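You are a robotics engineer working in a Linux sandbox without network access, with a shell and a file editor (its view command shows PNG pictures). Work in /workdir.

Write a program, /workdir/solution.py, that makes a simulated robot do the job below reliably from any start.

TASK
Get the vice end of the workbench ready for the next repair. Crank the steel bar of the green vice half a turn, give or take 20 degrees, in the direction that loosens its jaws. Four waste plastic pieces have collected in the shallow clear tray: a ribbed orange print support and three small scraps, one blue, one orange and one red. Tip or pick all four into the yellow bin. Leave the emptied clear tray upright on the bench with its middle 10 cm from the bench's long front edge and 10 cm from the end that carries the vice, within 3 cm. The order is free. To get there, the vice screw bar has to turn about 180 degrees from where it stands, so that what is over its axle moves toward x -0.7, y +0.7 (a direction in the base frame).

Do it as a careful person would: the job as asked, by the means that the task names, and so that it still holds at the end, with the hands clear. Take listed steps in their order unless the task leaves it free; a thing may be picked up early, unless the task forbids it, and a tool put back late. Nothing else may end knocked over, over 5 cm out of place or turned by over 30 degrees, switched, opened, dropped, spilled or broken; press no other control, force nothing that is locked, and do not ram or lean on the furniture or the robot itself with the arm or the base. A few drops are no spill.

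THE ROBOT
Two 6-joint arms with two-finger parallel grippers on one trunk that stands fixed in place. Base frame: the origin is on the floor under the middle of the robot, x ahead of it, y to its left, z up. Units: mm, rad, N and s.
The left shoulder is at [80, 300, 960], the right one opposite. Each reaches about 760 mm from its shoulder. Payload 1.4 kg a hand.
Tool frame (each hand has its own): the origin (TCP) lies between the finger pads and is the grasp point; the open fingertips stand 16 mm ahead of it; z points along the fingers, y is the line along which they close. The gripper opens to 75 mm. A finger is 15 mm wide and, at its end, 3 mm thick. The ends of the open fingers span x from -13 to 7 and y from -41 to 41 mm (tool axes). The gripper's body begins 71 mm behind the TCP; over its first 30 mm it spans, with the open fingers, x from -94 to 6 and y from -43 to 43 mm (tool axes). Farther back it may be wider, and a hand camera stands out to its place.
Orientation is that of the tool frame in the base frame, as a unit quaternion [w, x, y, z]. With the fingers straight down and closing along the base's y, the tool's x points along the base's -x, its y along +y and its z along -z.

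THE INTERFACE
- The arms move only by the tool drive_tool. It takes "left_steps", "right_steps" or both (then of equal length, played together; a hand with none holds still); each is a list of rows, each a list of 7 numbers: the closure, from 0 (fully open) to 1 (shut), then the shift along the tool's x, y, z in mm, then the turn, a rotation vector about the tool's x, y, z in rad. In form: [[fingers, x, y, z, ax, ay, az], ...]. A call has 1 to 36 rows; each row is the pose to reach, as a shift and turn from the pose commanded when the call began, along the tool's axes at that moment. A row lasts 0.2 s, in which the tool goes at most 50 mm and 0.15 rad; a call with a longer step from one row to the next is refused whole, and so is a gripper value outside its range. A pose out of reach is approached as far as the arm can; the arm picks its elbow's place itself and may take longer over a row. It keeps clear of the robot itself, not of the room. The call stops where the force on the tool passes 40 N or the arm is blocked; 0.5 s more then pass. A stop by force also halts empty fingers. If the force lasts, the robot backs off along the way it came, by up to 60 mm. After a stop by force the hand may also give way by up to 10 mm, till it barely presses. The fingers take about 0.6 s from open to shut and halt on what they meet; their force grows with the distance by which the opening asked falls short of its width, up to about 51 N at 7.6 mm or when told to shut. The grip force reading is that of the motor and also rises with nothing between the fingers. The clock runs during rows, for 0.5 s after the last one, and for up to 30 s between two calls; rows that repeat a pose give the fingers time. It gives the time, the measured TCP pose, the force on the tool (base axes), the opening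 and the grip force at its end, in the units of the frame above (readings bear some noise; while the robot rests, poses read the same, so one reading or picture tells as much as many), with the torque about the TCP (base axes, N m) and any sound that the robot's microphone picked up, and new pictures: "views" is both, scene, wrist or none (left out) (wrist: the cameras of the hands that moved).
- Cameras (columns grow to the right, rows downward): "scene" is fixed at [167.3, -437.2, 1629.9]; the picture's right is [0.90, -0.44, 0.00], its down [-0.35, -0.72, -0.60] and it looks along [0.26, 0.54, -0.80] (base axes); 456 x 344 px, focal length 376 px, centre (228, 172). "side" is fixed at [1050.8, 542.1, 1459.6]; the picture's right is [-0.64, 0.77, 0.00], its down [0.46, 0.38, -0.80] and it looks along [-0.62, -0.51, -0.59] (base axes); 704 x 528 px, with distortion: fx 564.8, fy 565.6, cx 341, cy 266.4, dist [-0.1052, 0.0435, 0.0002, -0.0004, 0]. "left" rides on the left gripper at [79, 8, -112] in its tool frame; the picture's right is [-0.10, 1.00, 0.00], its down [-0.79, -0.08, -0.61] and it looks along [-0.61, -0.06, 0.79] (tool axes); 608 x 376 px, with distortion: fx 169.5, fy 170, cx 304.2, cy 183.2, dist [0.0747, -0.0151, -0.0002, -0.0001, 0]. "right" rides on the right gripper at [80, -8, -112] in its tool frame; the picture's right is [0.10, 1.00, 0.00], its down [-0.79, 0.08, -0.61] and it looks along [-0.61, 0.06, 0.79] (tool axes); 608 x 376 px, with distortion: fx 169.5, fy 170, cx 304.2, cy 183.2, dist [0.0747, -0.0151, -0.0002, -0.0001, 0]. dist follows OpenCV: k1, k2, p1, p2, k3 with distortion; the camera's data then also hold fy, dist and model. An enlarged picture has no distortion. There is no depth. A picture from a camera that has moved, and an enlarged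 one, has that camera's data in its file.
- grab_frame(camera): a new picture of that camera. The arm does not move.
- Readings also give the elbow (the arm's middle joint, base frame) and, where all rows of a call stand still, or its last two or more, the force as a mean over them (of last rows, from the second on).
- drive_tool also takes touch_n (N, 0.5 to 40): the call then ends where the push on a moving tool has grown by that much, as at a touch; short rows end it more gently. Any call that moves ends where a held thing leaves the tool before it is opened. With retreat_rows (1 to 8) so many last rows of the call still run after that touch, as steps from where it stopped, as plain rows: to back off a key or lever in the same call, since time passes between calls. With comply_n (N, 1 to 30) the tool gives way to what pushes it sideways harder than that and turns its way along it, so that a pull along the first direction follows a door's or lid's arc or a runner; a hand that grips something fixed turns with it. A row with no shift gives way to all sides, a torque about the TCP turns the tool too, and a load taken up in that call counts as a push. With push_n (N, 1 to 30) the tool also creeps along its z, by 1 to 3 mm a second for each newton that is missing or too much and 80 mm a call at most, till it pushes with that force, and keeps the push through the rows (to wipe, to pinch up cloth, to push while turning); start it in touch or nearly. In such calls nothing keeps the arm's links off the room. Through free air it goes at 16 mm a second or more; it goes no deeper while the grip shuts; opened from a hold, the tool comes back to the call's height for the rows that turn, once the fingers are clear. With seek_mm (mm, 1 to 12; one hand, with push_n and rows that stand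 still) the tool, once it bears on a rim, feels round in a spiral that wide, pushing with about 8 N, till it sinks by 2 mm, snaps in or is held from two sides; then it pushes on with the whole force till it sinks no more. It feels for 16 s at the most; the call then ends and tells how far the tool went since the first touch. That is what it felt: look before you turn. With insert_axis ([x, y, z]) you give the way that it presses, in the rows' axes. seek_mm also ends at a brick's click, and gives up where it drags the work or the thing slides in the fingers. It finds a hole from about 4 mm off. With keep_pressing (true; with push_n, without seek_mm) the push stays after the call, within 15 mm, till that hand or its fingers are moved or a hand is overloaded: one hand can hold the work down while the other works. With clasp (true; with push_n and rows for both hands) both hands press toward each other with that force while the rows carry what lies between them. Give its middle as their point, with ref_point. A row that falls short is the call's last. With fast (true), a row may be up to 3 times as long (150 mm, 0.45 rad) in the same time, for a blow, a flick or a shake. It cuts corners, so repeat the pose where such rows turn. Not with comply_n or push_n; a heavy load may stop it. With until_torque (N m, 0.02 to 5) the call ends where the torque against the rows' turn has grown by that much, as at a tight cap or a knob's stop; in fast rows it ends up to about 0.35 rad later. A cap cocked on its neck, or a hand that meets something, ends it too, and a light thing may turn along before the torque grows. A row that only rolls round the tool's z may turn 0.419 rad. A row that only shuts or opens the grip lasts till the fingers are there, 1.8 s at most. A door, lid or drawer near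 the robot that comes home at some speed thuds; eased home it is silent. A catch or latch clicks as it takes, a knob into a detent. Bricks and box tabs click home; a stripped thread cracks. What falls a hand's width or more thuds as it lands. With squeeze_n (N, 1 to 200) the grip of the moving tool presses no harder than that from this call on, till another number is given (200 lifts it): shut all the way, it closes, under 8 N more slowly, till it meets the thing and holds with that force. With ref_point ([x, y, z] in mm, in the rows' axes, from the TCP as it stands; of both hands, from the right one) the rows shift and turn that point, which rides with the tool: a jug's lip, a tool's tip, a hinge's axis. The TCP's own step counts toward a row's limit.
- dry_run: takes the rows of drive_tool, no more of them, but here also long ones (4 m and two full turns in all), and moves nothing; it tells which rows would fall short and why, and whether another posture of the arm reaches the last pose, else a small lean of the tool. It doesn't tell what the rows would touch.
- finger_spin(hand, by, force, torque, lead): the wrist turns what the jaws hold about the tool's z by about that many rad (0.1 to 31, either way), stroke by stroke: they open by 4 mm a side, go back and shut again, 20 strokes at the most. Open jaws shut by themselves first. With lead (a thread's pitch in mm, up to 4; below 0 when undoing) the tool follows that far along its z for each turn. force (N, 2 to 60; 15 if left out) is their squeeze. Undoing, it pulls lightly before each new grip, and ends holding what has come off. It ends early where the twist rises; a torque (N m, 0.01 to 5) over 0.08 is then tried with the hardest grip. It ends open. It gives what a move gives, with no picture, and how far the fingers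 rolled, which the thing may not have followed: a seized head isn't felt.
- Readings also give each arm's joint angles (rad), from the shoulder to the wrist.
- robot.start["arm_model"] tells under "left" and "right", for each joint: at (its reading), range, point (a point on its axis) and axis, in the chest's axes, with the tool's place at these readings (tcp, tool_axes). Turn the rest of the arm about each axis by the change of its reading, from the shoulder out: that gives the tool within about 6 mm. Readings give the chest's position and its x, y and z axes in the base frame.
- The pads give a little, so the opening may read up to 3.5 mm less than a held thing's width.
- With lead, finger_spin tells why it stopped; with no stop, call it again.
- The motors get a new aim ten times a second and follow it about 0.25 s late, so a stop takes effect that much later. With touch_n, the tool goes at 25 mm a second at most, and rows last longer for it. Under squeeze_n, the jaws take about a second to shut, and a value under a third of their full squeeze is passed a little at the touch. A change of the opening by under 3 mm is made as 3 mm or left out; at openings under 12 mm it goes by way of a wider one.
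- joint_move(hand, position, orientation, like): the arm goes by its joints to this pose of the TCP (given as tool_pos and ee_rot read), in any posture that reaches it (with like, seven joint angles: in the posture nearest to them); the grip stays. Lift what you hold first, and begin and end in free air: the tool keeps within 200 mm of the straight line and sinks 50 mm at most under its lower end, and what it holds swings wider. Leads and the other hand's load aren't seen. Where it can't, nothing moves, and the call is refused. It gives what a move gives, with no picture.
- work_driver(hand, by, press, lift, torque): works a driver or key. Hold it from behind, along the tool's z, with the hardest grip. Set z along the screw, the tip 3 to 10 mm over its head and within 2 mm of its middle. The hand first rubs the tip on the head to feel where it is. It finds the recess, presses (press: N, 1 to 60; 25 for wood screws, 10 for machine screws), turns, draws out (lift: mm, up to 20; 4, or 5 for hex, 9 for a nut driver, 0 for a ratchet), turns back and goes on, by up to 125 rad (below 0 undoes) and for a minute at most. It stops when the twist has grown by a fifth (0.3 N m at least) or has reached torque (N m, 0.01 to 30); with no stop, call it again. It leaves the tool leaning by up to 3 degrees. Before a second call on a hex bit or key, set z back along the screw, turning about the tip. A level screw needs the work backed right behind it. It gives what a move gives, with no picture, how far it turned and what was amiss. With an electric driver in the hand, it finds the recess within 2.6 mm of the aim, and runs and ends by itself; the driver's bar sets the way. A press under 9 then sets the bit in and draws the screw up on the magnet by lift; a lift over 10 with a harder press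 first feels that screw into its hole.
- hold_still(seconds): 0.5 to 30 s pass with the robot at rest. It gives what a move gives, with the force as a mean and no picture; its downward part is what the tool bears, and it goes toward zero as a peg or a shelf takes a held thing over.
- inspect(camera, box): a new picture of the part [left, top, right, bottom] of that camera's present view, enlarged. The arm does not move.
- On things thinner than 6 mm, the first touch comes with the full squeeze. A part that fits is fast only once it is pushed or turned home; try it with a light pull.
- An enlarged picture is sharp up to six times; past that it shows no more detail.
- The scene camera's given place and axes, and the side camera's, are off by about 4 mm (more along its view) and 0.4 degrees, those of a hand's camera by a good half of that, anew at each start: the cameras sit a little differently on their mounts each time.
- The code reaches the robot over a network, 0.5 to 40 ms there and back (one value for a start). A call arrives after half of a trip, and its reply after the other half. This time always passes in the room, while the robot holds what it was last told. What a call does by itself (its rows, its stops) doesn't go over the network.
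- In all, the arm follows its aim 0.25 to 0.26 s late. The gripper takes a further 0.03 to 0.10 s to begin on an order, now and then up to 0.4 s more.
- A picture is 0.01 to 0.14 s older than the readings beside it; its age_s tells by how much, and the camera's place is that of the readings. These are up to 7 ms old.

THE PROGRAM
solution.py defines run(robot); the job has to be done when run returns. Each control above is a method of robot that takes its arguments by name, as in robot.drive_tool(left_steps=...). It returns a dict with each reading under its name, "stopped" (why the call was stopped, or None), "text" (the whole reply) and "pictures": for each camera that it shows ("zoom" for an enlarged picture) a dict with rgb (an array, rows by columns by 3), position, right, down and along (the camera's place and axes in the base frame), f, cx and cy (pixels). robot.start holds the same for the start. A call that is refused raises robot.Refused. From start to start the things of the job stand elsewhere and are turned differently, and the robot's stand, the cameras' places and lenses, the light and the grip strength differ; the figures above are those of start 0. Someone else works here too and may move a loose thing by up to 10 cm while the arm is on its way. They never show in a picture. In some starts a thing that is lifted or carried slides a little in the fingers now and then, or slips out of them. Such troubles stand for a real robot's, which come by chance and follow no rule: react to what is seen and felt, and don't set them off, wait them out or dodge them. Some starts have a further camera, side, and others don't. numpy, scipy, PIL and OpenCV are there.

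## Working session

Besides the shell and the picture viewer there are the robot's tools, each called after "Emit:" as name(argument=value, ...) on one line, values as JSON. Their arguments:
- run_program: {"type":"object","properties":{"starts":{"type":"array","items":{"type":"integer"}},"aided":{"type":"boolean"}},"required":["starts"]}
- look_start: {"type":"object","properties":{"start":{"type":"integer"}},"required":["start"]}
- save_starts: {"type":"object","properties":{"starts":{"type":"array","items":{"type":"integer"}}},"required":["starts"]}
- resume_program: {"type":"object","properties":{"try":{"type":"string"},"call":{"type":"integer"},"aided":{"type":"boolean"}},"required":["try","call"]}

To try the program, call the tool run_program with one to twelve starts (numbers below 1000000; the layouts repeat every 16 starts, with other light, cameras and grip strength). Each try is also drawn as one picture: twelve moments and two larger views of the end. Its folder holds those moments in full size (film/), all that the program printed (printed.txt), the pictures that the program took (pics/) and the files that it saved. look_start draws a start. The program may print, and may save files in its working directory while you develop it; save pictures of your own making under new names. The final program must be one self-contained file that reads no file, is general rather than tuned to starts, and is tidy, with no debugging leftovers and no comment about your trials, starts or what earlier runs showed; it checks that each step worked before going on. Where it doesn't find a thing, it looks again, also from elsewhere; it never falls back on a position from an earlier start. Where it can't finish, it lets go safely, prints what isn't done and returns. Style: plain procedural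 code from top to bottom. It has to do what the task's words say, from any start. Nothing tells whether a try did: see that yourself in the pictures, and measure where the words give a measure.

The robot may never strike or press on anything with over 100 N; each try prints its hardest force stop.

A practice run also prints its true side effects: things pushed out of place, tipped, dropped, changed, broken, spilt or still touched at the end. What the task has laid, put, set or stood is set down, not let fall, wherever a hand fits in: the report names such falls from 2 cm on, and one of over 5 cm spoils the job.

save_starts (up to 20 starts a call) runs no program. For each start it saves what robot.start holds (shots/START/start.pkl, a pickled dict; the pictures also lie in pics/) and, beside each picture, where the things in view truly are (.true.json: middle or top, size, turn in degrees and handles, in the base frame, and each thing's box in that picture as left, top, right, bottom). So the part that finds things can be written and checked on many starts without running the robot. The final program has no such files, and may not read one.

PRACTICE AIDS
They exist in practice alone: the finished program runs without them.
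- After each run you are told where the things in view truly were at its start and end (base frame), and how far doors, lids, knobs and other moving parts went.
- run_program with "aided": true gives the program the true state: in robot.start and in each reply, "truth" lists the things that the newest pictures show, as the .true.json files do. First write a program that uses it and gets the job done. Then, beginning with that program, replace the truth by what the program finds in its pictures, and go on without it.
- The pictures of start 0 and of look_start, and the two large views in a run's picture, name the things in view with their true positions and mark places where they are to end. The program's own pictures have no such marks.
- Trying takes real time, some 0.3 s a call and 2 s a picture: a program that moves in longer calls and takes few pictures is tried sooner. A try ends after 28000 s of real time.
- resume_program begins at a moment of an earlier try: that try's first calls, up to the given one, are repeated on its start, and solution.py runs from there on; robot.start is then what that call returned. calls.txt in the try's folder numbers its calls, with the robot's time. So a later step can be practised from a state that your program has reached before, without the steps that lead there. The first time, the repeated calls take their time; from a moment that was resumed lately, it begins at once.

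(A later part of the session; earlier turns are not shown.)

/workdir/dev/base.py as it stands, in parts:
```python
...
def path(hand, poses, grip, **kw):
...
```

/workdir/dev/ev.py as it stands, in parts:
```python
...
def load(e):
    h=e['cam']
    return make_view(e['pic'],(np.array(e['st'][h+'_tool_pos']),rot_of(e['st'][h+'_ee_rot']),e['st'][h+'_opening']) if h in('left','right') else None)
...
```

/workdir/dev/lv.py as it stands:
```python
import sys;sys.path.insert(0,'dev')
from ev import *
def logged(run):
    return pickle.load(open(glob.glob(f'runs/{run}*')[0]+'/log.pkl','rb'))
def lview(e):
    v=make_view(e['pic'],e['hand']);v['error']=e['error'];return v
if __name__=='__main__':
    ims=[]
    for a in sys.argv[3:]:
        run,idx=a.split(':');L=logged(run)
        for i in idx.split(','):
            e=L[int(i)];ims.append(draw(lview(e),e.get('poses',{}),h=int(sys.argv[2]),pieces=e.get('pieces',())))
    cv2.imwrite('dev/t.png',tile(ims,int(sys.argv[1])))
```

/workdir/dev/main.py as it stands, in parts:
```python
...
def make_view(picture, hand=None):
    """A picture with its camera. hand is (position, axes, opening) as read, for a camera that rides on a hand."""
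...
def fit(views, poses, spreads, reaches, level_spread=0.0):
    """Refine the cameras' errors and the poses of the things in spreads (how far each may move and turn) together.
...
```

```bash
cd /workdir && cat dev/debug_tail.py && cat dev/mk.sh && cat runs/010_start58/notes.txt | cut -c1-220
```

```text
# ======== development logging
import pickle as _pickle, time as _time, traceback as _tb
_LOG = []
_JOB = {}
def _note(*a):
    with open('notes.txt', 'a') as f, np.printoptions(precision=1, suppress=True, linewidth=200):
        print(*a, file=f)
def _deg(e): return e * [1, 1, 1, 57.3, 57.3, 57.3]
def _wrap(name, after):
    inner = globals()[name]
    def outer(*a, **k):
        t0 = _time.process_time()
        r = inner(*a, **k)
        after(r, _time.process_time() - t0, *a, **k)
        return r
    outer.__name__ = name
    globals()[name] = outer
def _after_play(r, dt, job, hand, poses, *a_, **k):
    p, a = hand_pose(job, hand); rep = job['reply']
    _note('  %5.1f' % rep['time'], hand[0], len(poses), np.round(poses[-1][0]), 'err', p - poses[-1][0], '%.1f' % np.degrees(np.linalg.norm(turn_between(a, poses[-1][1]))), 'F', rep[hand + '_contact_force'], 'op', rep[hand + '_opening'], k or '', (r or '')[:90], [v for kk, v in rep.items() if 'reach' in kk] or '')
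_wrap('play', _after_play)
_make_view = make_view
def make_view(picture, hand=None):
    v = _make_view(picture, hand)
    _LOG.append({'pic': picture, 'hand': hand, 'view': v})
    return v
def _pz(p): return np.r_[p[:3], np.degrees(p[3])]
def _after_look(v, dt, job, hand, *a, **k):
    _LOG[-1]['poses'] = dict(job['poses'])
    _note('LOOK', len(_LOG) - 1, hand, _deg(v['error']), {n: round(float(s), 2) for n, s in v['scores'].items()}, {n: round(float(s), 2) for n, s in v['shares'].items()}, 'bin', _pz(job['poses']['bin']), 'tray', _pz(job['poses']['tray']), '%.1fs' % dt)
_wrap('look', _after_look)
def _after_pieces(r, dt, view, poses):
    _LOG[-1]['pieces'] = r
    _note('  pieces', *['%s%s%s%s' % (p['colour'][0], np.round(p['pose'][:2]), np.round(p['size']), '' if p['place'] == 'tray' else p['place']) for p in r])
_wrap('find_pieces', _after_pieces)
def _after_survey(r, dt, job):
    _LOG[-2]['poses'] = _LOG[-1]['poses'] = dict(job['poses'])
    _note('SURVEY', len(_LOG), _deg(job['error']['left'][1]), *[(n, _pz(p)) for n, p in job['poses'].items()], '%.1fs' % dt)
_wrap('survey', _after_survey)
for _n in ('plan_pick', 'plan_release', 'plan_tray_grip'):
    _wrap(_n, lambda r, dt, *a, _n=_n, **k: _note(_n, r[0], 'pitch %.0f' % np.degrees(np.arccos(-r[1][2, 2])), 'y', r[1][:, 1], r[2:], '%.1fs' % dt))
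for _n in ('pick', 'put_in_bin', 'lower_to_touch', 'find_bar', 'crank_stroke', 'plan_tray_goal'):
    _wrap(_n, lambda r, dt, *a, _n=_n, **k: _note(_n, '->', r, '%.1fs' % dt))
_run = run
def run(robot):
    try:
        _run(robot)
    except Exception:
        _note(_tb.format_exc()); print(_tb.format_exc()[-400:])
    for e in _LOG:
        e['error'] = e.pop('view')['error']
    _pickle.dump(_LOG, open('log.pkl', 'wb'))
#!/bin/bash
cd /workdir; cat dev/main.py dev/debug_tail.py > solution.py; python -c "import solution"
    1.4 l 1 [280. 310. 980.] err [-2.  -1.9 -2.6] 0.5 F [-1.2, -1.2, -2.5] op 29.6   
    4.1 l 1 [ 260.  190. 1110.] err [0.  1.1 1.4] 0.5 F [-0.5, 3.5, -5.9] op 29.6   
SURVEY 3 [ 2.4 -8.   1.6 -2.8 -3.3  0.3] ('vice', array([ 570.5, -157.4,  848.9,   44.2])) ('bin', array([619.6, 336.5, 848.9, 239.6])) ('bench', array([276.1, 147. , 848.9,  44. ])) ('tray', array([479.2,  40.6, 848.9, 
    8.0 l 1 [ 428.   72. 1027.] err [2.2 1.9 8.2] 0.7 F [-6.0, 2.5, -4.4] op 29.6   
  pieces o[447.  49.][18. 37.] o[477.  77.][15. 19.] r[489.   3.][20. 20.] b[521.  34.][13. 17.]
LOOK 3 left [ -0.2 -14.1   1.8  -2.2  -2.8   0.5] {'tray': 0.93} {'bench': 1.0, 'vice': 0.87, 'bin': 0.9, 'tray': 0.92} bin [619.6 336.5 848.9 239.6] tray [482.8  38.6 848.9 134.2] 0.2s
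plan_pick [486.7  10.4 869.6] pitch 20 y [0.7 0.7 0. ] (np.float64(39.82806205749512),) 0.2s
    9.7 l 1 [ 487.   10. 1027.] err [-3.3  4.   0.8] 0.6 F [-4.3, 3.5, -2.1] op 39.7   
   11.2 l 1 [487.  10. 915.] err [ 3.1 -2.6 -2.2] 0.8 F [-0.7, 0.6, 1.4] op 39.7   
  pieces o[446.  49.][18. 38.] o[477.  77.][15. 19.] r[488.   3.][18. 20.] b[519.  34.][13. 18.]
LOOK 4 left [ -1.6 -14.3   1.3  -2.3  -2.5   0.6] {'tray': 1.0} {'bench': 0.42, 'vice': 0.28, 'bin': 0.0, 'tray': 0.63} bin [619.6 336.5 848.9 239.6] tray [477.9  37.2 848.9 133.2] 0.1s
plan_pick [483.3   7.5 869.6] pitch 20 y [0.7 0.7 0. ] (np.float64(38.1662654876709),) 0.2s
   12.7 l 1 [483.   8. 907.] err [ 3.2 -0.3 -1. ] 0.7 F [1.4, -0.3, 0.9] op 39.7   
   15.4 l 1 [483.   8. 862.] err [-0.8  0.8  8.8] 0.5 F [5.6, -3.5, 7.3] op 39.7 {'pace': 4.5}  
lower_to_touch -> 0.7677540624844141 0.0s
   16.3 l 1 [483.   8. 870.] err [-0.7 -2.1  0.1] 1.0 F [6.6, -3.1, 5.8] op 27.7 {'squeeze_n': 15}  
   18.0 l 1 [482.   6. 915.] err [ -1.2   0.1 -12.9] 0.8 F [-0.6, 0.8, -0.9] op 0.0   
pick -> False 0.5s
   19.8 l 1 [ 481.    6. 1027.] err [ 4.  -0.6 -3.2] 0.8 F [5.8, -4.1, 2.6] op 0.0   
   21.3 l 1 [ 427.   69. 1027.] err [-1.4  1.3 -6.7] 0.8 F [-4.1, 2.6, -4.5] op 0.0   
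  pieces o[451.  50.][18. 37.] o[481.  79.][16. 19.] r[489.   1.][20. 19.] b[525.  36.][13. 18.]
LOOK 5 left [ -1.9 -14.1  -1.7  -1.7  -2.2   0.6] {'tray': 1.0} {'bench': 1.0, 'vice': 0.75, 'bin': 1.0, 'tray': 0.95} bin [619.6 336.5 848.9 239.6] tray [487.7  40.6 848.9 135. ] 0.2s
plan_pick [520.7  40.1 869.6] pitch 20 y [0.7 0.7 0. ] (np.float64(32.64261722564697),) 0.2s
   23.4 l 1 [ 521.   40. 1027.] err [-2.3  0.6 13.7] 1.2 F [-12.1, 4.6, -6.5] op 33.0   
   24.4 l 1 [ 521.   40. 1027.] err [ 0.6 -1.5  1.7] 0.5 F [4.3, -1.9, 3.3] op 33.0   
   25.9 l 1 [521.  40. 915.] err [-3.1  1.9 -8.7] 1.7 F [-0.5, -0.2, 1.2] op 33.0   
  pieces r[464.  34.][13. 14.] b[493.  63.][11. 14.]
LOOK 6 left [ -1.3 -14.1  -1.7  -1.6  -2.3   0.6] {'tray': 0.45} {'bench': 0.0, 'vice': 0.0, 'bin': 0.0} bin [619.6 336.5 848.9 239.6] tray [487.7  40.6 848.9 135. ] 0.4s
pick -> False 0.6s
   27.8 l 1 [ 518.   42. 1027.] err [ 3.8 -0.8 -1.4] 1.2 F [-9.0, 4.6, -5.7] op 33.0   
   29.4 l 1 [ 436.   72. 1027.] err [-0.3 -0.9 -3.3] 1.0 F [7.4, -4.8, 3.1] op 33.0   
  pieces o[450.  49.][18. 37.] o[481.  78.][15. 19.] r[488.   0.][20. 19.] b[524.  35.][13. 18.]
LOOK 7 left [  0.3 -14.6  -0.6  -1.7  -3.    0.8] {'tray': 0.97} {'bench': 1.0, 'vice': 0.88, 'bin': 0.94, 'tray': 0.93} bin [619.6 336.5 848.9 239.6] tray [487.2  39.9 848.9 134.9] 0.2s
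plan_pick [519.7  39.6 869.6] pitch 20 y [0.7 0.7 0. ] (np.float64(32.771432876586914),) 0.2s
   31.3 l 1 [ 520.   40. 1027.] err [-2.5  0.9 11.9] 1.2 F [-12.3, 6.4, -7.4] op 33.0   
   32.2 l 1 [ 520.   40. 1027.] err [1.3 1.2 2. ] 0.5 F [-4.4, 1.8, -0.8] op 33.0   
   33.8 l 1 [520.  40. 915.] err [-3.1  3.3 -7.6] 1.7 F [1.1, -0.5, 0.8] op 33.0   
  pieces o[461.  97.][13. 16.] r[466.  34.][13. 14.] b[494.  63.][11. 13.]
LOOK 8 left [  0.7 -14.6  -0.6  -1.7  -3.1   0.8] {'tray': 0.63} {'bench': 0.0, 'vice': 0.07, 'bin': 0.0, 'tray': 0.7} bin [619.6 336.5 848.9 239.6] tray [452.8  77.  848.9 136.9] 0.4s
pick -> False 0.7s
   35.8 l 1 [ 517.   43. 1027.] err [ 9.1 -3.3  1.2] 1.5 F [8.6, -4.6, 3.3] op 33.0   
   37.5 l 1 [ 401.  107. 1027.] err [-8.7  3.9 -8.8] 1.9 F [-1.8, 1.9, -4.2] op 33.0   
   38.4 l 1 [ 401.  107. 1027.] err [ 1.6 -1.7 12.1] 1.9 F [-4.3, 3.2, -3.7] op 33.0   
   39.4 l 1 [ 401.  107. 1027.] err [ 1.9 -1.3  5.4] 0.8 F [-0.2, -0.1, 1.5] op 33.0   
  pieces o[450.  50.][18. 37.] o[481.  79.][16. 19.] r[489.   0.][20. 21.] o[713.  74.][18. 11.]bench b[525.  35.][12. 17.]
LOOK 9 left [  0.6 -14.6   0.6  -1.9  -3.4   0.7] {'tray': 0.91} {'bench': 1.0, 'vice': 0.92, 'bin': 0.83, 'tray': 0.88} bin [619.6 336.5 848.9 239.6] tray [487.2  40.4 848.9 134.5] 0.6s
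   41.1 l 1 [ 436.   72. 1027.] err [ 1.1  2.7 -3.8] 0.8 F [-6.0, 4.3, -3.5] op 33.0   
  pieces o[450.  50.][18. 37.] o[481.  78.][15. 19.] r[488.   1.][19. 20.] b[525.  35.][13. 17.]
LOOK 10 left [ -0.  -14.   -0.   -1.9  -3.2   0.9] {'tray': 0.96} {'bench': 1.0, 'vice': 0.88, 'bin': 0.94, 'tray': 0.97} bin [619.6 336.5 848.9 239.6] tray [486.9  40.  848.9 134.9] 0.2s
plan_pick [446.   54.2 869.6] pitch 20 y [0.7 0.7 0. ] (np.float64(38.119869232177734),) 0.2s
   42.9 l 1 [ 446.   54. 1027.] err [-0.1  1.8 -1.3] 0.7 F [-3.4, 2.7, -2.1] op 38.0   
   44.4 l 1 [446.  54. 915.] err [ 1.1 -4.8  2.9] 1.0 F [-1.9, 2.1, 1.3] op 38.0   
  pieces o[448.  51.][18. 36.] o[479.  79.][16. 19.] r[487.   1.][19. 21.]
LOOK 11 left [ -1.2 -14.5   0.   -2.1  -3.    1.1] {'tray': 0.96} {'bench': 0.57, 'vice': 0.59, 'bin': 0.0, 'tray': 0.87} bin [619.6 336.5 848.9 239.6] tray [480.6  42.1 848.9 136.5] 0.1s
plan_pick [443.8  55.4 869.6] pitch 20 y [0.7 0.7 0. ] (np.float64(38.059988021850586),) 0.2s
   46.3 l 1 [444.  55. 907.] err [-0.  -1.2 -1.4] 0.2 F [1.2, -0.4, 0.8] op 38.0   
   49.0 l 1 [444.  55. 862.] err [0.7 0.9 6.7] 0.1 F [0.5, -0.6, 3.7] op 38.0 {'pace': 4.5}  
lower_to_touch -> -1.300538189397912 0.0s
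   49.9 l 1 [445.  56. 868.] err [-0.1 -1.6 -0.2] 0.3 F [-3.9, 2.4, 2.3] op 26.5 {'squeeze_n': 15}  
   51.5 l 1 [444.  55. 913.] err [ -4.1   2.6 -20.2] 1.8 F [0.2, 0.3, -2.1] op 17.8   
   52.6 l 1 [444.  55. 913.] err [ 1.6 -0.3  4.9] 0.1 F [7.7, -3.9, 0.0] op 17.8   
pick -> True 0.6s
   54.1 l 1 [ 446.   54. 1027.] err [ 1.1 -0.3  7.4] 1.2 F [-3.8, 2.1, -2.7] op 17.8   
   56.9 l 1 [ 550.  332. 1062.] err [-2.8 -0.6  7.2] 1.6 F [1.4, 0.2, 2.3] op 17.8   
  pieces
LOOK 12 left [  7.5 -12.3   3.    0.1  -3.6   0.9] {'bin': 0.84} {'bench': 0.35, 'vice': 0.0, 'bin': 0.74} bin [622.1 334.5 848.9 240.6] tray [480.6  42.1 848.9 136.5] 1.0s
plan_release [581.6 384.8 938.9] pitch 36 y [0.4 0.9 0.3] () 0.4s
   60.0 l 1 [ 582.  385. 1027.] err [-0.1  1.1 -4.8] 1.3 F [0.7, 0.0, 1.7] op 17.8   
   64.5 l 1 [582. 385. 939.] err [ 2.1  0.5 -9.7] 1.0 F [4.8, 2.2, 0.3] op 17.8 {'pace': 4.5}  
  pieces
LOOK 13 left [  8.6 -11.4   3.3   0.4  -3.5   0.9] {'bin': 0.6} {'bench': 0.85, 'vice': 0.0, 'bin': 0.99} bin [621.9 335.6 848.9 239.2] tray [480.6  42.1 848.9 136.5] 0.8s
   66.2 l 1 [584. 385. 930.] err [0.1 0.1 0. ] 0.1 F [0.4, -0.2, -1.5] op 31.7 {'squeeze_n': 15}  
   67.9 l 1 [ 582.  385. 1027.] err [-2.  -0.1  5.2] 0.7 F [2.1, -0.1, 1.4] op 31.7   
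put_in_bin -> True 2.2s
   70.8 l 1 [ 429.   73. 1027.] err [0.3 4.1 2.1] 0.5 F [-4.6, 2.6, -3.8] op 31.7   
  pieces o[484.  79.][15. 19.] r[490.   0.][20. 21.] b[527.  35.][13. 17.]
LOOK 14 left [  0.4 -14.8   1.5  -1.8  -3.1   0.7] {'tray': 0.97} {'bench': 0.98, 'vice': 0.9, 'bin': 0.91, 'tray': 0.99} bin [621.9 335.6 848.9 239.2] tray [490.1  40.6 848.9 134.3] 0.2s
plan_pick [522.   40.1 869.3] pitch 28 y [0.7 0.7 0. ] (np.float64(32.61790466308594),) 0.2s
   72.8 l 1 [ 522.   40. 1027.] err [-2.8 -3.1  4.8] 0.4 F [-2.9, 0.6, -0.8] op 31.7   
   74.4 l 1 [522.  40. 914.] err [ 3.9 -1.3  0.6] 0.7 F [-0.4, -0.8, 2.3] op 31.7   
  pieces o[484.  80.][16. 19.] r[489.   2.][16. 19.] b[525.  37.][13. 18.]
LOOK 15 left [ -1.3 -16.9   3.1  -1.8  -2.6   0.6] {'tray': 0.97} {'bench': 0.57, 'vice': 0.72, 'bin': 0.0, 'tray': 0.65} bin [621.9 335.6 848.9 239.2] tray [500.4  29.5 848.9 134.1] 0.1s
plan_pick [521.1  41.  869.6] pitch 20 y [0.7 0.7 0. ] (np.float64(33.47017478942871),) 0.2s
   76.0 l 1 [521.  41. 907.] err [ 1.5  1.4 -3.4] 0.1 F [9.9, -4.3, 2.3] op 31.7   
   78.7 l 1 [521.  41. 862.] err [-0.2  0.1 10. ] 0.3 F [6.7, -2.3, 6.0] op 31.7 {'pace': 4.5}  
lower_to_touch -> 1.9521838900924422 0.0s
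   80.0 l 1 [521.  41. 872.] err [ 0.4 -2.3  0.1] 0.6 F [-5.5, 2.6, 2.9] op 17.4 {'squeeze_n': 15}  
   81.5 l 1 [521.  39. 917.] err [ 0.1  1.3 -9.6] 0.7 F [6.3, -2.4, 2.0] op 13.7   
pick -> True 0.6s
   83.2 l 1 [ 522.   40. 1027.] err [  1.3  -0.5 -11.5] 1.6 F [10.3, -4.6, 3.9] op 13.7   
   85.9 l 1 [ 552.  331. 1062.] err [-0.9  0.1 11. ] 1.6 F [2.5, 0.1, 4.3] op 13.7   
  pieces o[592. 388.][ 8. 20.]bin
LOOK 16 left [  7.5 -13.9   5.1  -0.   -2.9   0.9] {'bin': 0.8} {'bench': 0.4, 'vice': 0.0, 'bin': 0.79} bin [620.  332.9 848.9 239.8] tray [500.4  29.5 848.9 134.1] 0.8s
plan_release [580.2 383.8 938.9] pitch 36 y [0.4 0.9 0.3] () 0.3s
   88.8 l 1 [ 580.  384. 1027.] err [ 1.7 -1.1 -7.4] 1.0 F [2.3, -1.2, 1.3] op 13.7   
   93.1 l 1 [580. 384. 939.] err [-0.3 -0.4  0.2] 0.7 F [4.6, 0.8, 1.2] op 13.7 {'pace': 4.5}  
  pieces
LOOK 17 left [  8.4 -12.8   4.9   0.3  -2.8   0.8] {'bin': 0.67} {'bench': 0.88, 'vice': 0.0, 'bin': 0.99} bin [622.2 334.9 848.9 239.3] tray [500.4  29.5 848.9 134.1] 0.8s
   94.8 l 1 [580. 384. 939.] err [-0.6 -0.1 -2.2] 0.4 F [5.1, 0.3, 0.4] op 27.5 {'squeeze_n': 15}  
   96.6 l 1 [ 580.  384. 1027.] err [0.5 0.3 3.7] 1.1 F [-6.2, -1.3, -2.6] op 27.5   
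put_in_bin -> True 2.0s
   99.5 l 1 [ 449.   61. 1027.] err [1.8 2.4 3.4] 0.4 F [-4.9, 2.4, -2.3] op 27.5   
  pieces o[489.  80.][16. 19.] r[496.   2.][19. 21.]
LOOK 18 left [  1.7 -15.6   2.2  -1.6  -2.6   0.7] {'tray': 0.94} {'bench': 1.0, 'vice': 0.79, 'bin': 0.85, 'tray': 0.87} bin [622.2 334.9 848.9 239.3] tray [496.6  41.8 848.9 134.7] 0.2s
plan_pick [484.2  84.1 869.6] pitch 20 y [0.7 0.7 0. ] (np.float64(35.56224346160889),) 0.2s
  101.2 l 1 [ 484.   84. 1027.] err [-2.5 -0.9 -0.5] 0.6 F [-6.2, 2.4, -2.2] op 35.7   
  102.8 l 1 [484.  84. 915.] err [ 1.7 -2.8  4.1] 1.0 F [-2.3, 1.1, 0.7] op 35.7   
  pieces o[488.  80.][16. 19.]
LOOK 19 left [  0.2 -16.4   2.1  -1.5  -2.2   0.4] {'tray': 0.89} {'bench': 0.84, 'vice': 0.75, 'bin': 0.0, 'tray': 0.62} bin [622.2 334.9 848.9 239.3] tray [495.2  42.5 848.9 136.8] 0.1s
plan_pick [480.5  82.2 869.6] pitch 20 y [0.7 0.7 0. ] (np.float64(35.85595512390137),) 0.2s
  104.6 l 1 [480.  82. 907.] err [ 0.   0.4 -1. ] 0.1 F [-3.8, 1.7, 0.6] op 35.7   
  107.3 l 1 [480.  82. 862.] err [1.2 0.  8. ] 0.2 F [4.4, -2.2, 6.6] op 35.7 {'pace': 4.5}  
lower_to_touch -> 0.0362842858418162 0.0s
  108.3 l 1 [482.  82. 870.] err [-0.  -1.2  0.1] 0.4 F [-6.6, 2.6, 2.9] op 24.1 {'squeeze_n': 15}  
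  109.8 l 1 [482.  81. 915.] err [ -4.2   3.3 -23.9] 2.4 F [-0.4, 0.5, -2.8] op 15.5   
  111.2 l 1 [482.  81. 915.] err [1.9 0.4 1.6] 0.4 F [1.2, -0.4, -1.6] op 15.5   
pick -> True 0.5s
  112.7 l 1 [ 484.   81. 1027.] err [ 2.2  0.  16.7] 2.2 F [2.5, -1.6, 3.0] op 15.5   
  113.7 l 1 [ 484.   81. 1027.] err [ 0.6  0.  -3.7] 0.5 F [0.8, 0.3, 2.1] op 15.5   
  116.2 l 1 [ 552.  331. 1062.] err [-1.2 -0.3 -2.5] 0.5 F [1.1, -0.9, 1.9] op 15.5   
  pieces o[596. 378.][ 8. 34.]bin
LOOK 20 left [  8.1 -13.2   4.7  -0.1  -2.6   0.7] {'bin': 0.84} {'bench': 0.33, 'vice': 0.0, 'bin': 0.79} bin [619.7 333.1 848.9 239.9] tray [495.2  42.5 848.9 136.8] 0.8s
plan_release [579.8 383.9 938.9] pitch 36 y [0.4 0.9 0.3] () 0.3s
  119.2 l 1 [ 580.  384. 1027.] err [ 1.7 -0.6 -4.7] 0.8 F [10.8, 0.6, 4.2] op 15.5   
  123.7 l 1 [580. 384. 939.] err [ 0.2  1.4 -2.1] 0.5 F [3.6, 1.1, 1.6] op 15.5 {'pace': 4.5}  
  pieces
LOOK 21 left [  9.2 -12.2   4.7   0.2  -2.6   0.6] {'bin': 0.63} {'bench': 0.88, 'vice': 0.0, 'bin': 0.98} bin [622.4 335.2 848.9 239.3] tray [495.2  42.5 848.9 136.8] 0.8s
  125.4 l 1 [580. 385. 937.] err [0.  0.1 0. ] 0.0 F [2.2, -0.1, 0.6] op 29.4 {'squeeze_n': 15}  
  127.2 l 1 [ 580.  384. 1027.] err [-2.6  0.1  2.6] 0.7 F [-0.4, 0.8, -1.3] op 29.4   
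put_in_bin -> True 2.0s
  130.1 l 1 [ 444.   73. 1027.] err [1.1 1.7 5.1] 0.5 F [-6.3, 3.1, -4.3] op 29.4   
  pieces r[499.   5.][19. 21.]
LOOK 22 left [  1.9 -15.6   2.8  -1.6  -2.6   0.7] {'tray': 0.99} {'bench': 0.98, 'vice': 0.77, 'bin': 0.88, 'tray': 0.93} bin [622.4 335.2 848.9 239.3] tray [501.7  45.5 848.9 133.4] 0.2s
plan_pick [496.2  10.5 869.6] pitch 20 y [0.7 0.7 0. ] (np.float64(30.228456497192383),) 0.3s
  131.9 l 1 [ 496.   10. 1027.] err [2.1 1.7 4.6] 1.1 F [3.4, -2.0, 3.4] op 29.4   
  133.4 l 1 [496.  10. 915.] err [-2.3 -0.1 -3.9] 0.6 F [-4.7, 2.3, -0.4] op 29.4   
  pieces r[499.   4.][18. 20.]
LOOK 23 left [ -0.1 -15.3   1.4  -1.6  -2.3   0.8] {'tray': 1.0} {'bench': 0.47, 'vice': 0.3, 'bin': 0.0, 'tray': 0.89} bin [622.4 335.2 848.9 239.3] tray [496.2  47.8 848.9 133.5] 0.1s
plan_pick [497.5  11.3 869.6] pitch 20 y [0.7 0.7 0. ] (np.float64(38.36024475097656),) 0.2s
  134.9 l 1 [497.  11. 907.] err [-0.5 -1.6  0.4] 0.4 F [-3.3, 1.4, 0.0] op 38.4   
  137.8 l 1 [497.  11. 862.] err [ 1.9 -1.7  8.4] 0.6 F [3.9, -2.1, 4.9] op 38.4 {'pace': 4.5}  
lower_to_touch -> 0.3869324670305332 0.0s
  139.0 l 1 [499.  10. 870.] err [ 0.8 -1.4  0.6] 0.6 F [8.5, -5.7, 1.8] op 22.3 {'squeeze_n': 15}  
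  140.5 l 1 [500.   8. 916.] err [ 0.5 -0.  -8.5] 0.7 F [-0.2, 0.2, -0.1] op 17.6   
pick -> True 0.6s
  142.1 l 1 [ 501.    8. 1027.] err [ -1.3   0.3 -15.7] 2.6 F [2.7, -2.3, -1.6] op 17.6   
  143.0 l 1 [ 501.    8. 1027.] err [ 2.6 -1.3  4.1] 1.1 F [-0.9, 0.4, -1.9] op 17.6   
  145.9 l 1 [ 553.  331. 1062.] err [-4.   0.6  6.8] 1.2 F [-5.8, -0.4, -3.6] op 17.6   
  pieces o[599. 379.][ 7. 35.]bin
LOOK 24 left [  9.1 -12.    4.1   0.1  -2.8   0.8] {'bin': 0.82} {'bench': 0.35, 'vice': 0.0, 'bin': 0.74} bin [621.6 334.6 848.9 240.1] tray [496.2  47.8 848.9 133.5] 0.8s
plan_release [581.6 385.3 938.9] pitch 36 y [0.4 0.9 0.3] () 0.3s
  148.9 l 1 [ 582.  385. 1027.] err [ 0.5  0.7 -1.8] 0.9 F [3.1, -0.1, 2.5] op 17.6   
  153.6 l 1 [582. 385. 939.] err [ 0.9  1.5 -4.1] 0.6 F [4.2, 0.4, 1.3] op 17.6 {'pace': 4.5}  
  pieces
LOOK 25 left [ 10.2 -11.    4.3   0.4  -2.8   0.7] {'bin': 0.62} {'bench': 0.85, 'vice': 0.0, 'bin': 0.99} bin [623.2 336.5 848.9 239.1] tray [496.2  47.8 848.9 133.5] 0.8s
  155.3 l 1 [582. 387. 935.] err [ 0.3 -1.   0.1] 0.4 F [1.9, -0.3, -0.4] op 31.5 {'squeeze_n': 15}  
  157.0 l 1 [ 582.  385. 1027.] err [-0.5  1.   5.2] 0.8 F [-9.3, -2.0, -6.1] op 31.5   
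put_in_bin -> True 2.0s
  159.9 l 1 [ 444.   78. 1027.] err [1.3 0.6 0.2] 0.6 F [-5.7, 3.4, -2.9] op 31.5   
  pieces
LOOK 26 left [  2.  -14.9   3.3  -1.6  -2.6   0.7] {'tray': 0.98} {'bench': 1.0, 'vice': 0.76, 'bin': 0.89, 'tray': 0.94} bin [623.2 336.5 848.9 239.1] tray [505.4  47.6 848.9 134.1] 0.2s
  161.2 l 1 [ 447.   79. 1026.] err [ 0.7  0.4 -0.1] 0.4 F [-9.8, 5.1, -5.4] op 34.6 {'squeeze_n': 15}  
  163.7 l 1 [ 270.  300. 1040.] err [ 2.9  1.6 -3.8] 0.8 F [2.8, -1.2, 1.4] op 34.6   
  166.2 l 1 [ 553.  332. 1062.] err [-3.  -4.4  0.6] 1.2 F [6.1, 0.2, 4.6] op 34.6   
  pieces o[559. 343.][18. 17.]bin o[590. 381.][ 9. 31.]bin
LOOK 27 left [ 11.8 -12.7   4.   -0.2  -3.7  -0.2] {'bin': 0.69} {'bench': 0.35, 'vice': 0.0, 'bin': 0.47} bin [617.  331.5 848.9 239.4] tray [505.4  47.6 848.9 134.1] 0.8s
  169.6 l 1 [ 453.   77. 1027.] err [2.  1.5 0. ] 0.7 F [-5.6, 2.4, -3.0] op 34.6   
  pieces
LOOK 28 left [  3.  -14.7   0.6  -2.2  -2.7   0.7] {'tray': 0.97} {'bench': 0.96, 'vice': 0.77, 'bin': 0.92, 'tray': 0.93} bin [617.  331.5 848.9 239.4] tray [505.2  46.8 848.9 134.2] 0.2s
plan_tray_goal -> [417.5 144.4 848.9   2.3] 0.1s
plan_tray_grip [462.9  14.3 869.6] pitch 20 y [0.7 0.7 0. ] () 0.1s
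  171.6 l 1 [ 463.   14. 1027.] err [1.2 2.6 1.8] 0.8 F [-2.8, 2.0, -1.4] op 34.6   
  173.2 l 1 [463.  14. 925.] err [ 3.1 -1.   5.1] 0.8 F [-2.1, 0.7, 1.6] op 34.6   
  pieces
LOOK 29 left [ -0.3 -15.7   1.4  -2.4  -2.3   0.9] {'tray': 1.0} {'bench': 0.75, 'vice': 0.63, 'bin': 0.0, 'tray': 0.82} bin [617.  331.5 848.9 239.4] tray [505.8  47.3 848.9 133.3] 0.1s
  175.0 l 1 [463.  16. 915.] err [ 0.3 -1.5 -2.4] 0.5 F [0.3, -1.1, 1.4] op 34.6   
  178.2 l 1 [463.  16. 862.] err [-0.1 -1.7  8. ] 0.2 F [2.4, -2.2, 5.4] op 34.4 {'pace': 4.5}  
lower_to_touch -> -0.013562702847252694 0.0s
  179.1 l 1 [463.  14. 870.] err [ 3.6 -0.7  0. ] 1.0 F [-1.9, 1.4, 3.4] op 11.3 {'squeeze_n': 30}  
  182.4 l 13 [379. 110. 882.] err [  2.   -4.  -11.2] 1.1 F [2.8, -1.9, 0.8] op 2.5   
  183.8 l 1 [379. 110. 882.] err [-5.4  1.8 -5.6] 1.5 F [3.1, -2.6, -0.7] op 2.3 {'pace': 4.5}  
  185.3 l 1 [379. 110. 864.] err [0.4 0.9 7.7] 0.7 F [0.7, -1.1, 0.9] op 2.3 {'pace': 4.5}  
  186.2 l 1 [379. 110. 871.] err [ 1.3 -0.7  0. ] 0.4 F [1.4, -0.6, 1.5] op 22.5 {'squeeze_n': 15}  
  187.7 l 1 [380. 110. 916.] err [-1.2  3.3 -8.4] 1.1 F [-0.6, -0.1, -2.3] op 22.5   
  189.3 l 1 [ 379.  113. 1027.] err [-0.8  0.7  7.8] 1.3 F [-2.1, 2.4, -2.1] op 22.5   
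  190.8 l 1 [ 362.  168. 1027.] err [ 1.6  0.1 -2.8] 0.8 F [3.4, -1.4, 2.3] op 22.5   
  pieces
LOOK 30 left [  1.6 -12.3  -0.8  -1.8  -3.5   0.6] {'tray': 1.0} {'bench': 0.96, 'vice': 0.72, 'bin': 0.82, 'tray': 0.71} bin [617.  331.5 848.9 239.4] tray [421.5 148.2 848.9 133. ] 0.2s
plan_tray_goal -> [417.5 144.4 848.9   2.3] 0.1s
  192.0 l 1 [ 363.  172. 1022.] err [0.1 0.3 0. ] 0.2 F [1.6, -0.9, 0.5] op 34.4 {'squeeze_n': 15}  
  194.0 l 1 [ 270.  300. 1040.] err [ 3.5 -1.7  1.2] 1.4 F [2.5, 0.3, 2.3] op 34.4   
  195.7 r 1 [ 300. -340. 1000.] err [ 2.5 -0.5  1.7] 0.5 F [2.5, -0.4, 0.0] op 38.0   
  198.2 r 1 [ 467. -259.  985.] err [-2.7 -0.3  2. ] 0.5 F [-0.9, -0.1, 0.9] op 38.0   
  pieces
LOOK 31 right [ -7.  -10.4   4.2  -0.8  -1.8  -0.9] {} {'bench': 0.95, 'vice': 0.83, 'bin': 0.94} bin [617.  331.5 848.9 239.4] tray [421.5 148.2 848.9 133. ] 0.2s
find_bar -> (0.0, np.float32(0.3569664)) 0.1s
  202.3 r 1 [ 441. -191.  906.] err [-1.4  0.8 -1.9] 1.0 F [-0.5, -1.1, 1.8] op 35.1   
  pieces
LOOK 32 right [-6.7 -7.9  4.8 -0.6 -1.4 -0.7] {} {'bench': 0.53, 'vice': 0.72, 'bin': 0.2} bin [617.  331.5 848.9 239.4] tray [421.5 148.2 848.9 133. ] 0.1s
  203.7 r 1 [ 462. -175.  901.] err [-0.9 -0.3 -1.2] 0.2 F [-2.4, -0.2, 2.0] op 35.1   
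  205.9 r 1 [ 484. -158.  895.] err [-1.1  1.2  1.8] 0.2 F [-3.2, 0.7, 1.1] op 35.1 {'pace': 4.5}  
  208.6 r 1 [ 482. -157.  897.] err [ 1.6 -0.1 -1.7] 0.5 F [-1.9, -2.1, 0.5] op 9.2 {'squeeze_n': 12}  
  211.3 r 10 [ 496. -171.  852.] err [-3.   1.3  0.5] 1.8 F [-4.9, -1.1, 2.8] op 9.0   
  214.2 r 10 [ 526. -202.  835.] err [-1.7  0.4 -2.2] 0.6 F [-3.9, -1.5, 5.2] op 9.2   
  217.0 r 10 [ 556. -233.  854.] err [-1.6  1.6 -4.2] 1.2 F [-5.8, -2.0, 1.2] op 9.2   
  219.7 r 10 [ 567. -244.  897.] err [ 1.3 -0.3 -5.6] 1.5 F [-2.7, -1.3, 0.1] op 9.0   
  220.8 r 1 [ 568. -245.  891.] err [ 1.1 -1.2  2.3] 1.2 F [-1.0, -0.1, -1.5] op 35.9 {'squeeze_n': 15}  
  222.5 r 1 [ 526. -278.  906.] err [4.5 0.2 2.6] 1.1 F [2.4, 0.7, -2.4] op 35.9   
crank_stroke -> 182.0 0.1s
  226.3 r 1 [ 467. -259.  985.] err [-3.7 -1.2  2.7] 1.6 F [-1.9, 1.2, -2.1] op 35.9   
  pieces
LOOK 33 right [-6.7 -7.1  3.5 -0.8 -1.8 -0.6] {} {'bench': 0.96, 'vice': 0.79, 'bin': 0.97} bin [617.  331.5 848.9 239.4] tray [421.5 148.2 848.9 133. ] 0.2s
find_bar -> (179.0, np.float32(0.36031935)) 0.1s
  227.6 r 1 [ 464. -260.  986.] err [0.1 0.1 0.1] 0.1 F [-2.8, 0.7, -1.5] op 35.9 {'squeeze_n': 15}  
  230.1 r 1 [ 300. -340. 1000.] err [1.1 2.3 1.1] 1.1 F [-1.4, 0.7, -1.8] op 35.9   
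```

```bash
cd /workdir && python - <<'E'
import pickle, numpy as np
L=pickle.load(open('runs/010_start58/log.pkl','rb'))
np.set_printoptions(precision=2,suppress=True,linewidth=200)
for i in (4,5,6,7,8,11,15):
    p=L[i]['pic']
    print(i,{k:(np.array(v) if not np.isscalar(v) else v) for k,v in p.items() if k!='rgb'}, L[i]['hand'][0])
E
grep -n "" runs/010_start58/calls.txt | sed -n 1,32p | cut -c1-260; python dev/lv.py 3 420 010_start58:5,6,8,15,4,11
```

```text
4 {'position': array([415. , 101.3, 993.3]), 'right': array([0.74, 0.67, 0.03]), 'down': array([ 0.37, -0.44,  0.82]), 'along': array([ 0.56, -0.59, -0.58]), 'f': 286.6, 'cx': 304.1, 'cy': 290.8, 'age_s': 0.026} [490.6  21.8 910.6]
5 {'position': array([ 340.5,  150.4, 1104.1]), 'right': array([0.62, 0.78, 0.03]), 'down': array([ 0.44, -0.39,  0.81]), 'along': array([ 0.64, -0.49, -0.59]), 'f': 286.6, 'cx': 304.1, 'cy': 290.8, 'age_s': 0.028} [ 426.7   84.7 1018.9]
6 {'position': array([450.5, 139.6, 992.7]), 'right': array([0.78, 0.63, 0.  ]), 'down': array([ 0.37, -0.46,  0.8 ]), 'along': array([ 0.51, -0.62, -0.59]), 'f': 286.6, 'cx': 304.1, 'cy': 290.8, 'age_s': 0.04} [518.9  56.1 907.6]
7 {'position': array([ 350.2,  148.9, 1110. ]), 'right': array([0.61, 0.79, 0.03]), 'down': array([ 0.45, -0.37,  0.81]), 'along': array([ 0.65, -0.48, -0.59]), 'f': 286.6, 'cx': 304.1, 'cy': 290.8, 'age_s': 0.039} [ 437.8   84.9 1025.3]
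8 {'position': array([447.7, 139.9, 994.1]), 'right': array([ 0.77,  0.64, -0.  ]), 'down': array([ 0.39, -0.46,  0.8 ]), 'along': array([ 0.51, -0.62, -0.6 ]), 'f': 286.6, 'cx': 304.1, 'cy': 290.8, 'age_s': 0.054} [515.9  57.5 907.7]
11 {'position': array([ 378.2,  148.9, 1000.5]), 'right': array([0.79, 0.62, 0.02]), 'down': array([ 0.34, -0.46,  0.82]), 'along': array([ 0.51, -0.64, -0.57]), 'f': 286.6, 'cx': 304.1, 'cy': 290.8, 'age_s': 0.039} [447.7  63.4 917.5]
15 {'position': array([447.2, 145.8, 979.9]), 'right': array([0.77, 0.64, 0.02]), 'down': array([ 0.27, -0.36,  0.89]), 'along': array([ 0.58, -0.68, -0.45]), 'f': 286.6, 'cx': 304.1, 'cy': 290.8, 'age_s': 0.056} [525.2  53.6 913.4]
1:1 1.4 s drive_tool
2:2 1.4 s grab_frame
3:3 4.1 s drive_tool
4:4 4.1 s inspect
5:5 4.1 s grab_frame
6:6 8.0 s drive_tool
7:7 8.0 s inspect
8:8 9.7 s drive_tool
9:9 11.2 s drive_tool
10:10 11.3 s inspect
11:11 12.7 s drive_tool
12:12 15.4 s drive_tool
13:13 16.3 s drive_tool
14:14 18.0 s drive_tool
15:15 19.8 s drive_tool
16:16 21.3 s drive_tool
17:17 21.4 s inspect
18:18 23.4 s drive_tool
19:19 24.4 s drive_tool
20:20 25.9 s drive_tool
21:21 25.9 s inspect
22:22 27.8 s drive_tool
23:23 29.4 s drive_tool
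24:24 29.4 s inspect
25:25 31.3 s drive_tool
26:26 32.2 s drive_tool
27:27 33.8 s drive_tool
28:28 33.8 s inspect
29:29 35.8 s drive_tool
30:30 37.5 s drive_tool
31:31 38.4 s drive_tool
32:32 39.4 s drive_tool
```

View /workdir/dev/t.png

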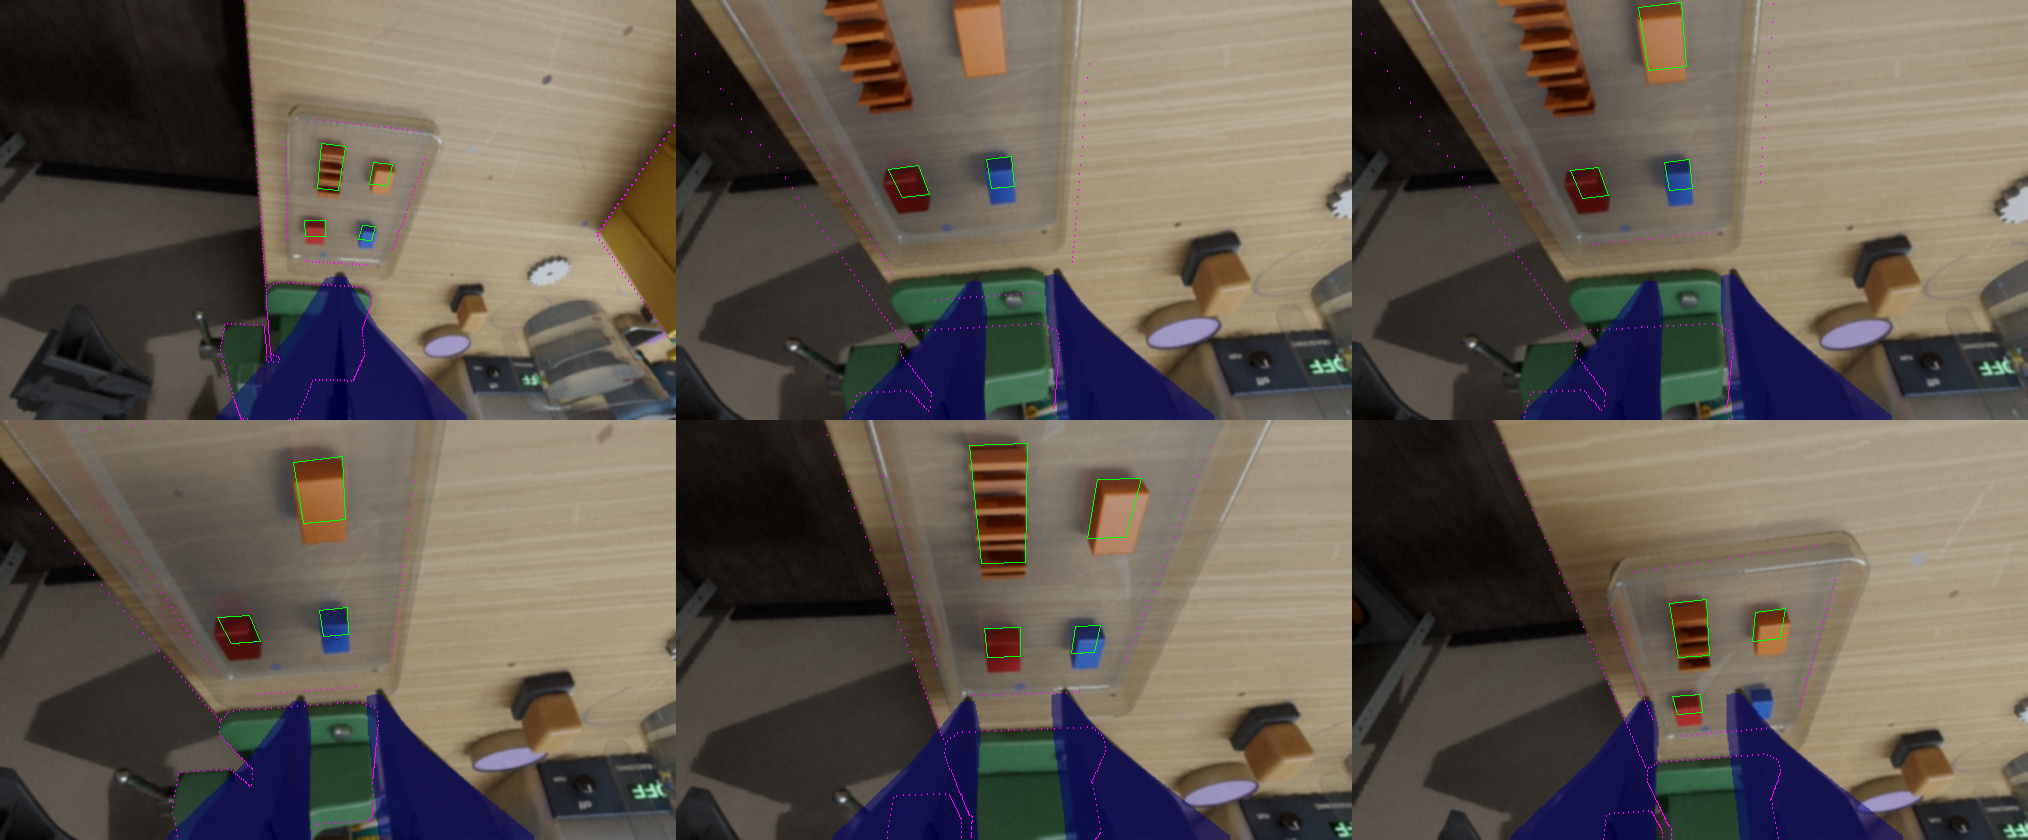

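```bash
cd /workdir && cat > dev/t_bad.py <<'E'
import pickle, numpy as np, sys
sys.path.insert(0,'dev')
import main as M
np.set_printoptions(precision=1,suppress=True,linewidth=200)
L=pickle.load(open('runs/010_start58/log.pkl','rb'))
poses=L[7]['poses']
for i in (6,8,4):
    v=M.make_view(L[i]['pic'],L[i]['hand'])
    e0=L[7]['error']
    res=[]
    for dz in (0,15,30,45,60):
      for rot in (-0.16,-0.08,0,0.08,0.16):
        v['error']=e0+np.r_[0,0,dz,v['axes'][0]*rot]
        v['spread']=np.repeat([30,0.15],3)
        _,sh=M.fit([v],poses,{'bench':(0,0),'vice':(0,0),'tray':(1,0.01)},(14,8,4,3))
        res.append((sum(sh.values()),(v['error']-e0)*[1,1,1,57.3,57.3,57.3],sh))
    res.sort(key=lambda r:-r[0])
    print(i)
    for r in res[:4]: print('  %.2f'%r[0],r[1],{k:round(float(x),2) for k,x in r[2].items()})
E
python dev/t_bad.py; ls runs/010_start58 runs/010_start58/pics | head -40
```

```text
6
  2.16 [ 13.4 -11.5  32.4  -0.5  -2.5  -0.4] {'bench': 0.38, 'vice': 0.83, 'tray': 0.95}
  2.06 [ 13.3 -11.7  33.3  -0.2  -2.2  -0.3] {'bench': 0.23, 'vice': 0.83, 'tray': 1.0}
  2.01 [ 13.3 -11.8  33.4  -0.1  -2.2  -0.3] {'bench': 0.2, 'vice': 0.81, 'tray': 1.0}
  2.00 [ 13.4 -11.9  33.7  -0.   -2.1  -0.2] {'bench': 0.2, 'vice': 0.8, 'tray': 1.0}
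8
  2.03 [ 13.7 -10.4  35.2  -0.8  -2.7  -0.3] {'bench': 0.38, 'vice': 0.77, 'tray': 0.89}
  1.98 [ 13.2 -10.8  36.9  -0.2  -2.4  -0.1] {'bench': 0.2, 'vice': 0.79, 'tray': 0.98}
  1.97 [ 13.3 -10.9  36.9  -0.2  -2.3  -0.1] {'bench': 0.2, 'vice': 0.79, 'tray': 0.98}
  1.97 [ 13.4 -10.8  37.   -0.2  -2.3  -0.1] {'bench': 0.2, 'vice': 0.78, 'tray': 0.98}
4
  1.58 [-0.   2.4  6.9  0.6  2.2 -0.7] {'bench': 0.47, 'vice': 0.28, 'tray': 0.83}
  1.57 [-0.3  2.7  6.7  0.4  2.  -0.6] {'bench': 0.47, 'vice': 0.25, 'tray': 0.85}
  1.56 [-0.2  3.   6.4  0.1  2.  -0.7] {'bench': 0.47, 'vice': 0.25, 'tray': 0.83}
  1.56 [-0.   1.7  6.9  0.9  2.1 -0.7] {'bench': 0.47, 'vice': 0.25, 'tray': 0.83}
runs/010_start58:
calls.txt
film
film.png
log.pkl
notes.txt
pics
printed.txt
solution.py

runs/010_start58/pics:
000_left.json
000_left.png
000_right.json
000_right.png
000_scene.json
000_scene.png
000_side.json
000_side.png
002_scene.json
002_scene.png
004_zoom.json
004_zoom.png
005_scene.json
005_scene.png
007_zoom.json
007_zoom.png
011_zoom.json
011_zoom.png
020_zoom.json
020_zoom.png
024_zoom.json
024_zoom.png
028_zoom.json
028_zoom.png
033_zoom.json
033_zoom.png
039_zoom.json
039_zoom.png
041_zoom.json
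```

```bash
cd /workdir && cat > solution.py <<'E'
import pickle, numpy as np
def run(robot):
    out=[]
    r=robot.start
    for k in range(4):
        p=robot.inspect(camera='left', box=[114,0,494,235])
        out.append((r['left_tool_pos'],r['left_ee_rot'],r['left_opening'],p['pictures']['zoom']))
        print(r['time'],r['left_tool_pos'],r['left_joint angles'],r['left_elbow'],r['left_contact_force'],p['pictures']['zoom']['position'],p['pictures']['zoom']['age_s'])
        if k==1:
            s=robot.grab_frame(camera='scene'); s=robot.grab_frame(camera='side')
        r=robot.hold_still(seconds=0.5)
    pickle.dump(out,open('out.pkl','wb'))
E
ls runs | tail -3
```

```text
010_start61
010_start62
010_start63
```

Emit:
resume_program(try="010_start58", call=20)

```text
start 58: the program ran to its end; ended at 30 s after 10 calls; force stops 0; side effects: none; picture: runs/011_start58/film.png
truly, at the start (base frame, mm): vice screw bar middle [527.0, -195.0, 896.0], turned to -0.0 degrees (shut 0.0, open 200.0); failed print scrap middle [521.0, 40.0, 860.0], turned 135.0 degrees; parts bin middle [617.0, 346.0, 912.0], turned 60.0 degrees; failed print scrap middle [479.0, 83.0, 860.0], turned 135.0 degrees; snapped print support middle [449.0, 53.0, 862.0], turned 135.0 degrees; failed print scrap middle [490.0, 9.0, 860.0], turned 135.0 degrees; clear parts tray middle [484.0, 46.0, 862.0], turned 135.0 degrees; workbench top [983.0, 445.0, 850.0], turned 135.0 degrees; bench light switch middle [388.0, 235.0, 780.0], turned to 12.0 degrees (shut -12.0, open 12.0); vice jaw middle [580.0, -142.0, 920.0], slid to -0.0 (shut 0.0, open 80.0); failed print scrap middle [782.0, -311.0, 860.0], turned -150.0 degrees; scrap tray middle [806.0,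 -311.0, 870.0], turned 135.0 degrees; printed gear middle [707.0, 177.0, 854.0], turned 135.0 degrees; spray bottle middle [820.0, -184.0, 985.0], turned -135.0 degrees; felt applicator middle [693.0, 85.0, 872.0], turned 145.0 degrees
truly, at the end (base frame, mm): vice screw bar middle [527.0, -195.0, 896.0], turned to -0.0 degrees (shut 0.0, open 200.0); failed print scrap middle [525.0, 43.0, 860.0], turned 136.0 degrees; parts bin middle [617.0, 346.0, 912.0], turned 60.0 degrees; failed print scrap middle [482.0, 85.0, 860.0], turned 135.0 degrees; snapped print support middle [453.0, 55.0, 862.0], turned 135.0 degrees; failed print scrap middle [490.0, 7.0, 860.0], turned 136.0 degrees; clear parts tray middle [489.0, 49.0, 862.0], turned 136.0 degrees; workbench top [983.0, 445.0, 850.0], turned 135.0 degrees; felt applicator middle [693.0, 85.0, 872.0], turned 145.0 degrees; vice jaw middle [580.0, -142.0, 920.0], slid to -0.0 (shut 0.0, open 80.0); printed gear middle [707.0, 177.0, 854.0], turned 135.0 degrees; bench light switch middle [388.0, 235.0, 780.0], turned to 12.0 degrees (shut -12.0, open 12.0); bed glue tin middle [774.0, 25.0, 860.0], turned 135.0 degrees; measuring jug middle [827.0, 163.0, 922.0], turned -135.0 degrees; small bolt middle [788.0, 263.0, 854.0], turned -25.0 degrees; bath dial middle [872.0, 61.0, 887.0], turned to 0.0 degrees (shut 0.0, open 120.0)
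truly, parts that move: vice screw bar turns from 0 (shut) to 200 (open) degrees: -0 at the start, -0 to -0 on the way, -0 at the end; bench light switch turns from -12 (shut) to 12 (open) degrees: 12 at the start, 12 to 12 on the way, 12 at the end; vice jaw slides from 0 (shut) to 80 (open) mm: -0 at the start, -0 to -0 on the way, -0 at the end; bath dial turns from 0 (shut) to 120 (open) degrees: 0 at the start, 0 to 0 on the way, 0 at the end; spray bottle trigger turns from 0 (shut) to 20 (open) degrees: -0 at the start, -0 to -0 on the way, -0 at the end
25.9 [519.0, 56.3, 907.5] [0.48, 1.168, 0.0, 0.29, 1.428, 1.466, -0.3] [293.1, 179.1, 1064.1] [-0.9, -0.7, 0.1] [450.5 139.6 992.7] 0.04
26.9 [521.8, 54.9, 907.2] [0.48, 1.169, 0.0, 0.288, 1.417, 1.466, -0.3] [292.9, 179.0, 1063.1] [2.2, -1.4, -0.2] [452.3 138.8 991.2] 0.055
28.0 [521.4, 55.2, 906.6] [0.48, 1.169, 0.0, 0.291, 1.417, 1.466, -0.3] [292.9, 179.0, 1063.1] [1.8, -2.3, -0.9] [452.2 138.9 990.9] 0.044
29.1 [521.4, 55.2, 906.6] [0.48, 1.169, 0.0, 0.291, 1.417, 1.466, -0.3] [292.9, 179.0, 1063.1] [2.5, -1.3, -0.7] [452.2 138.9 990.9] 0.049
```

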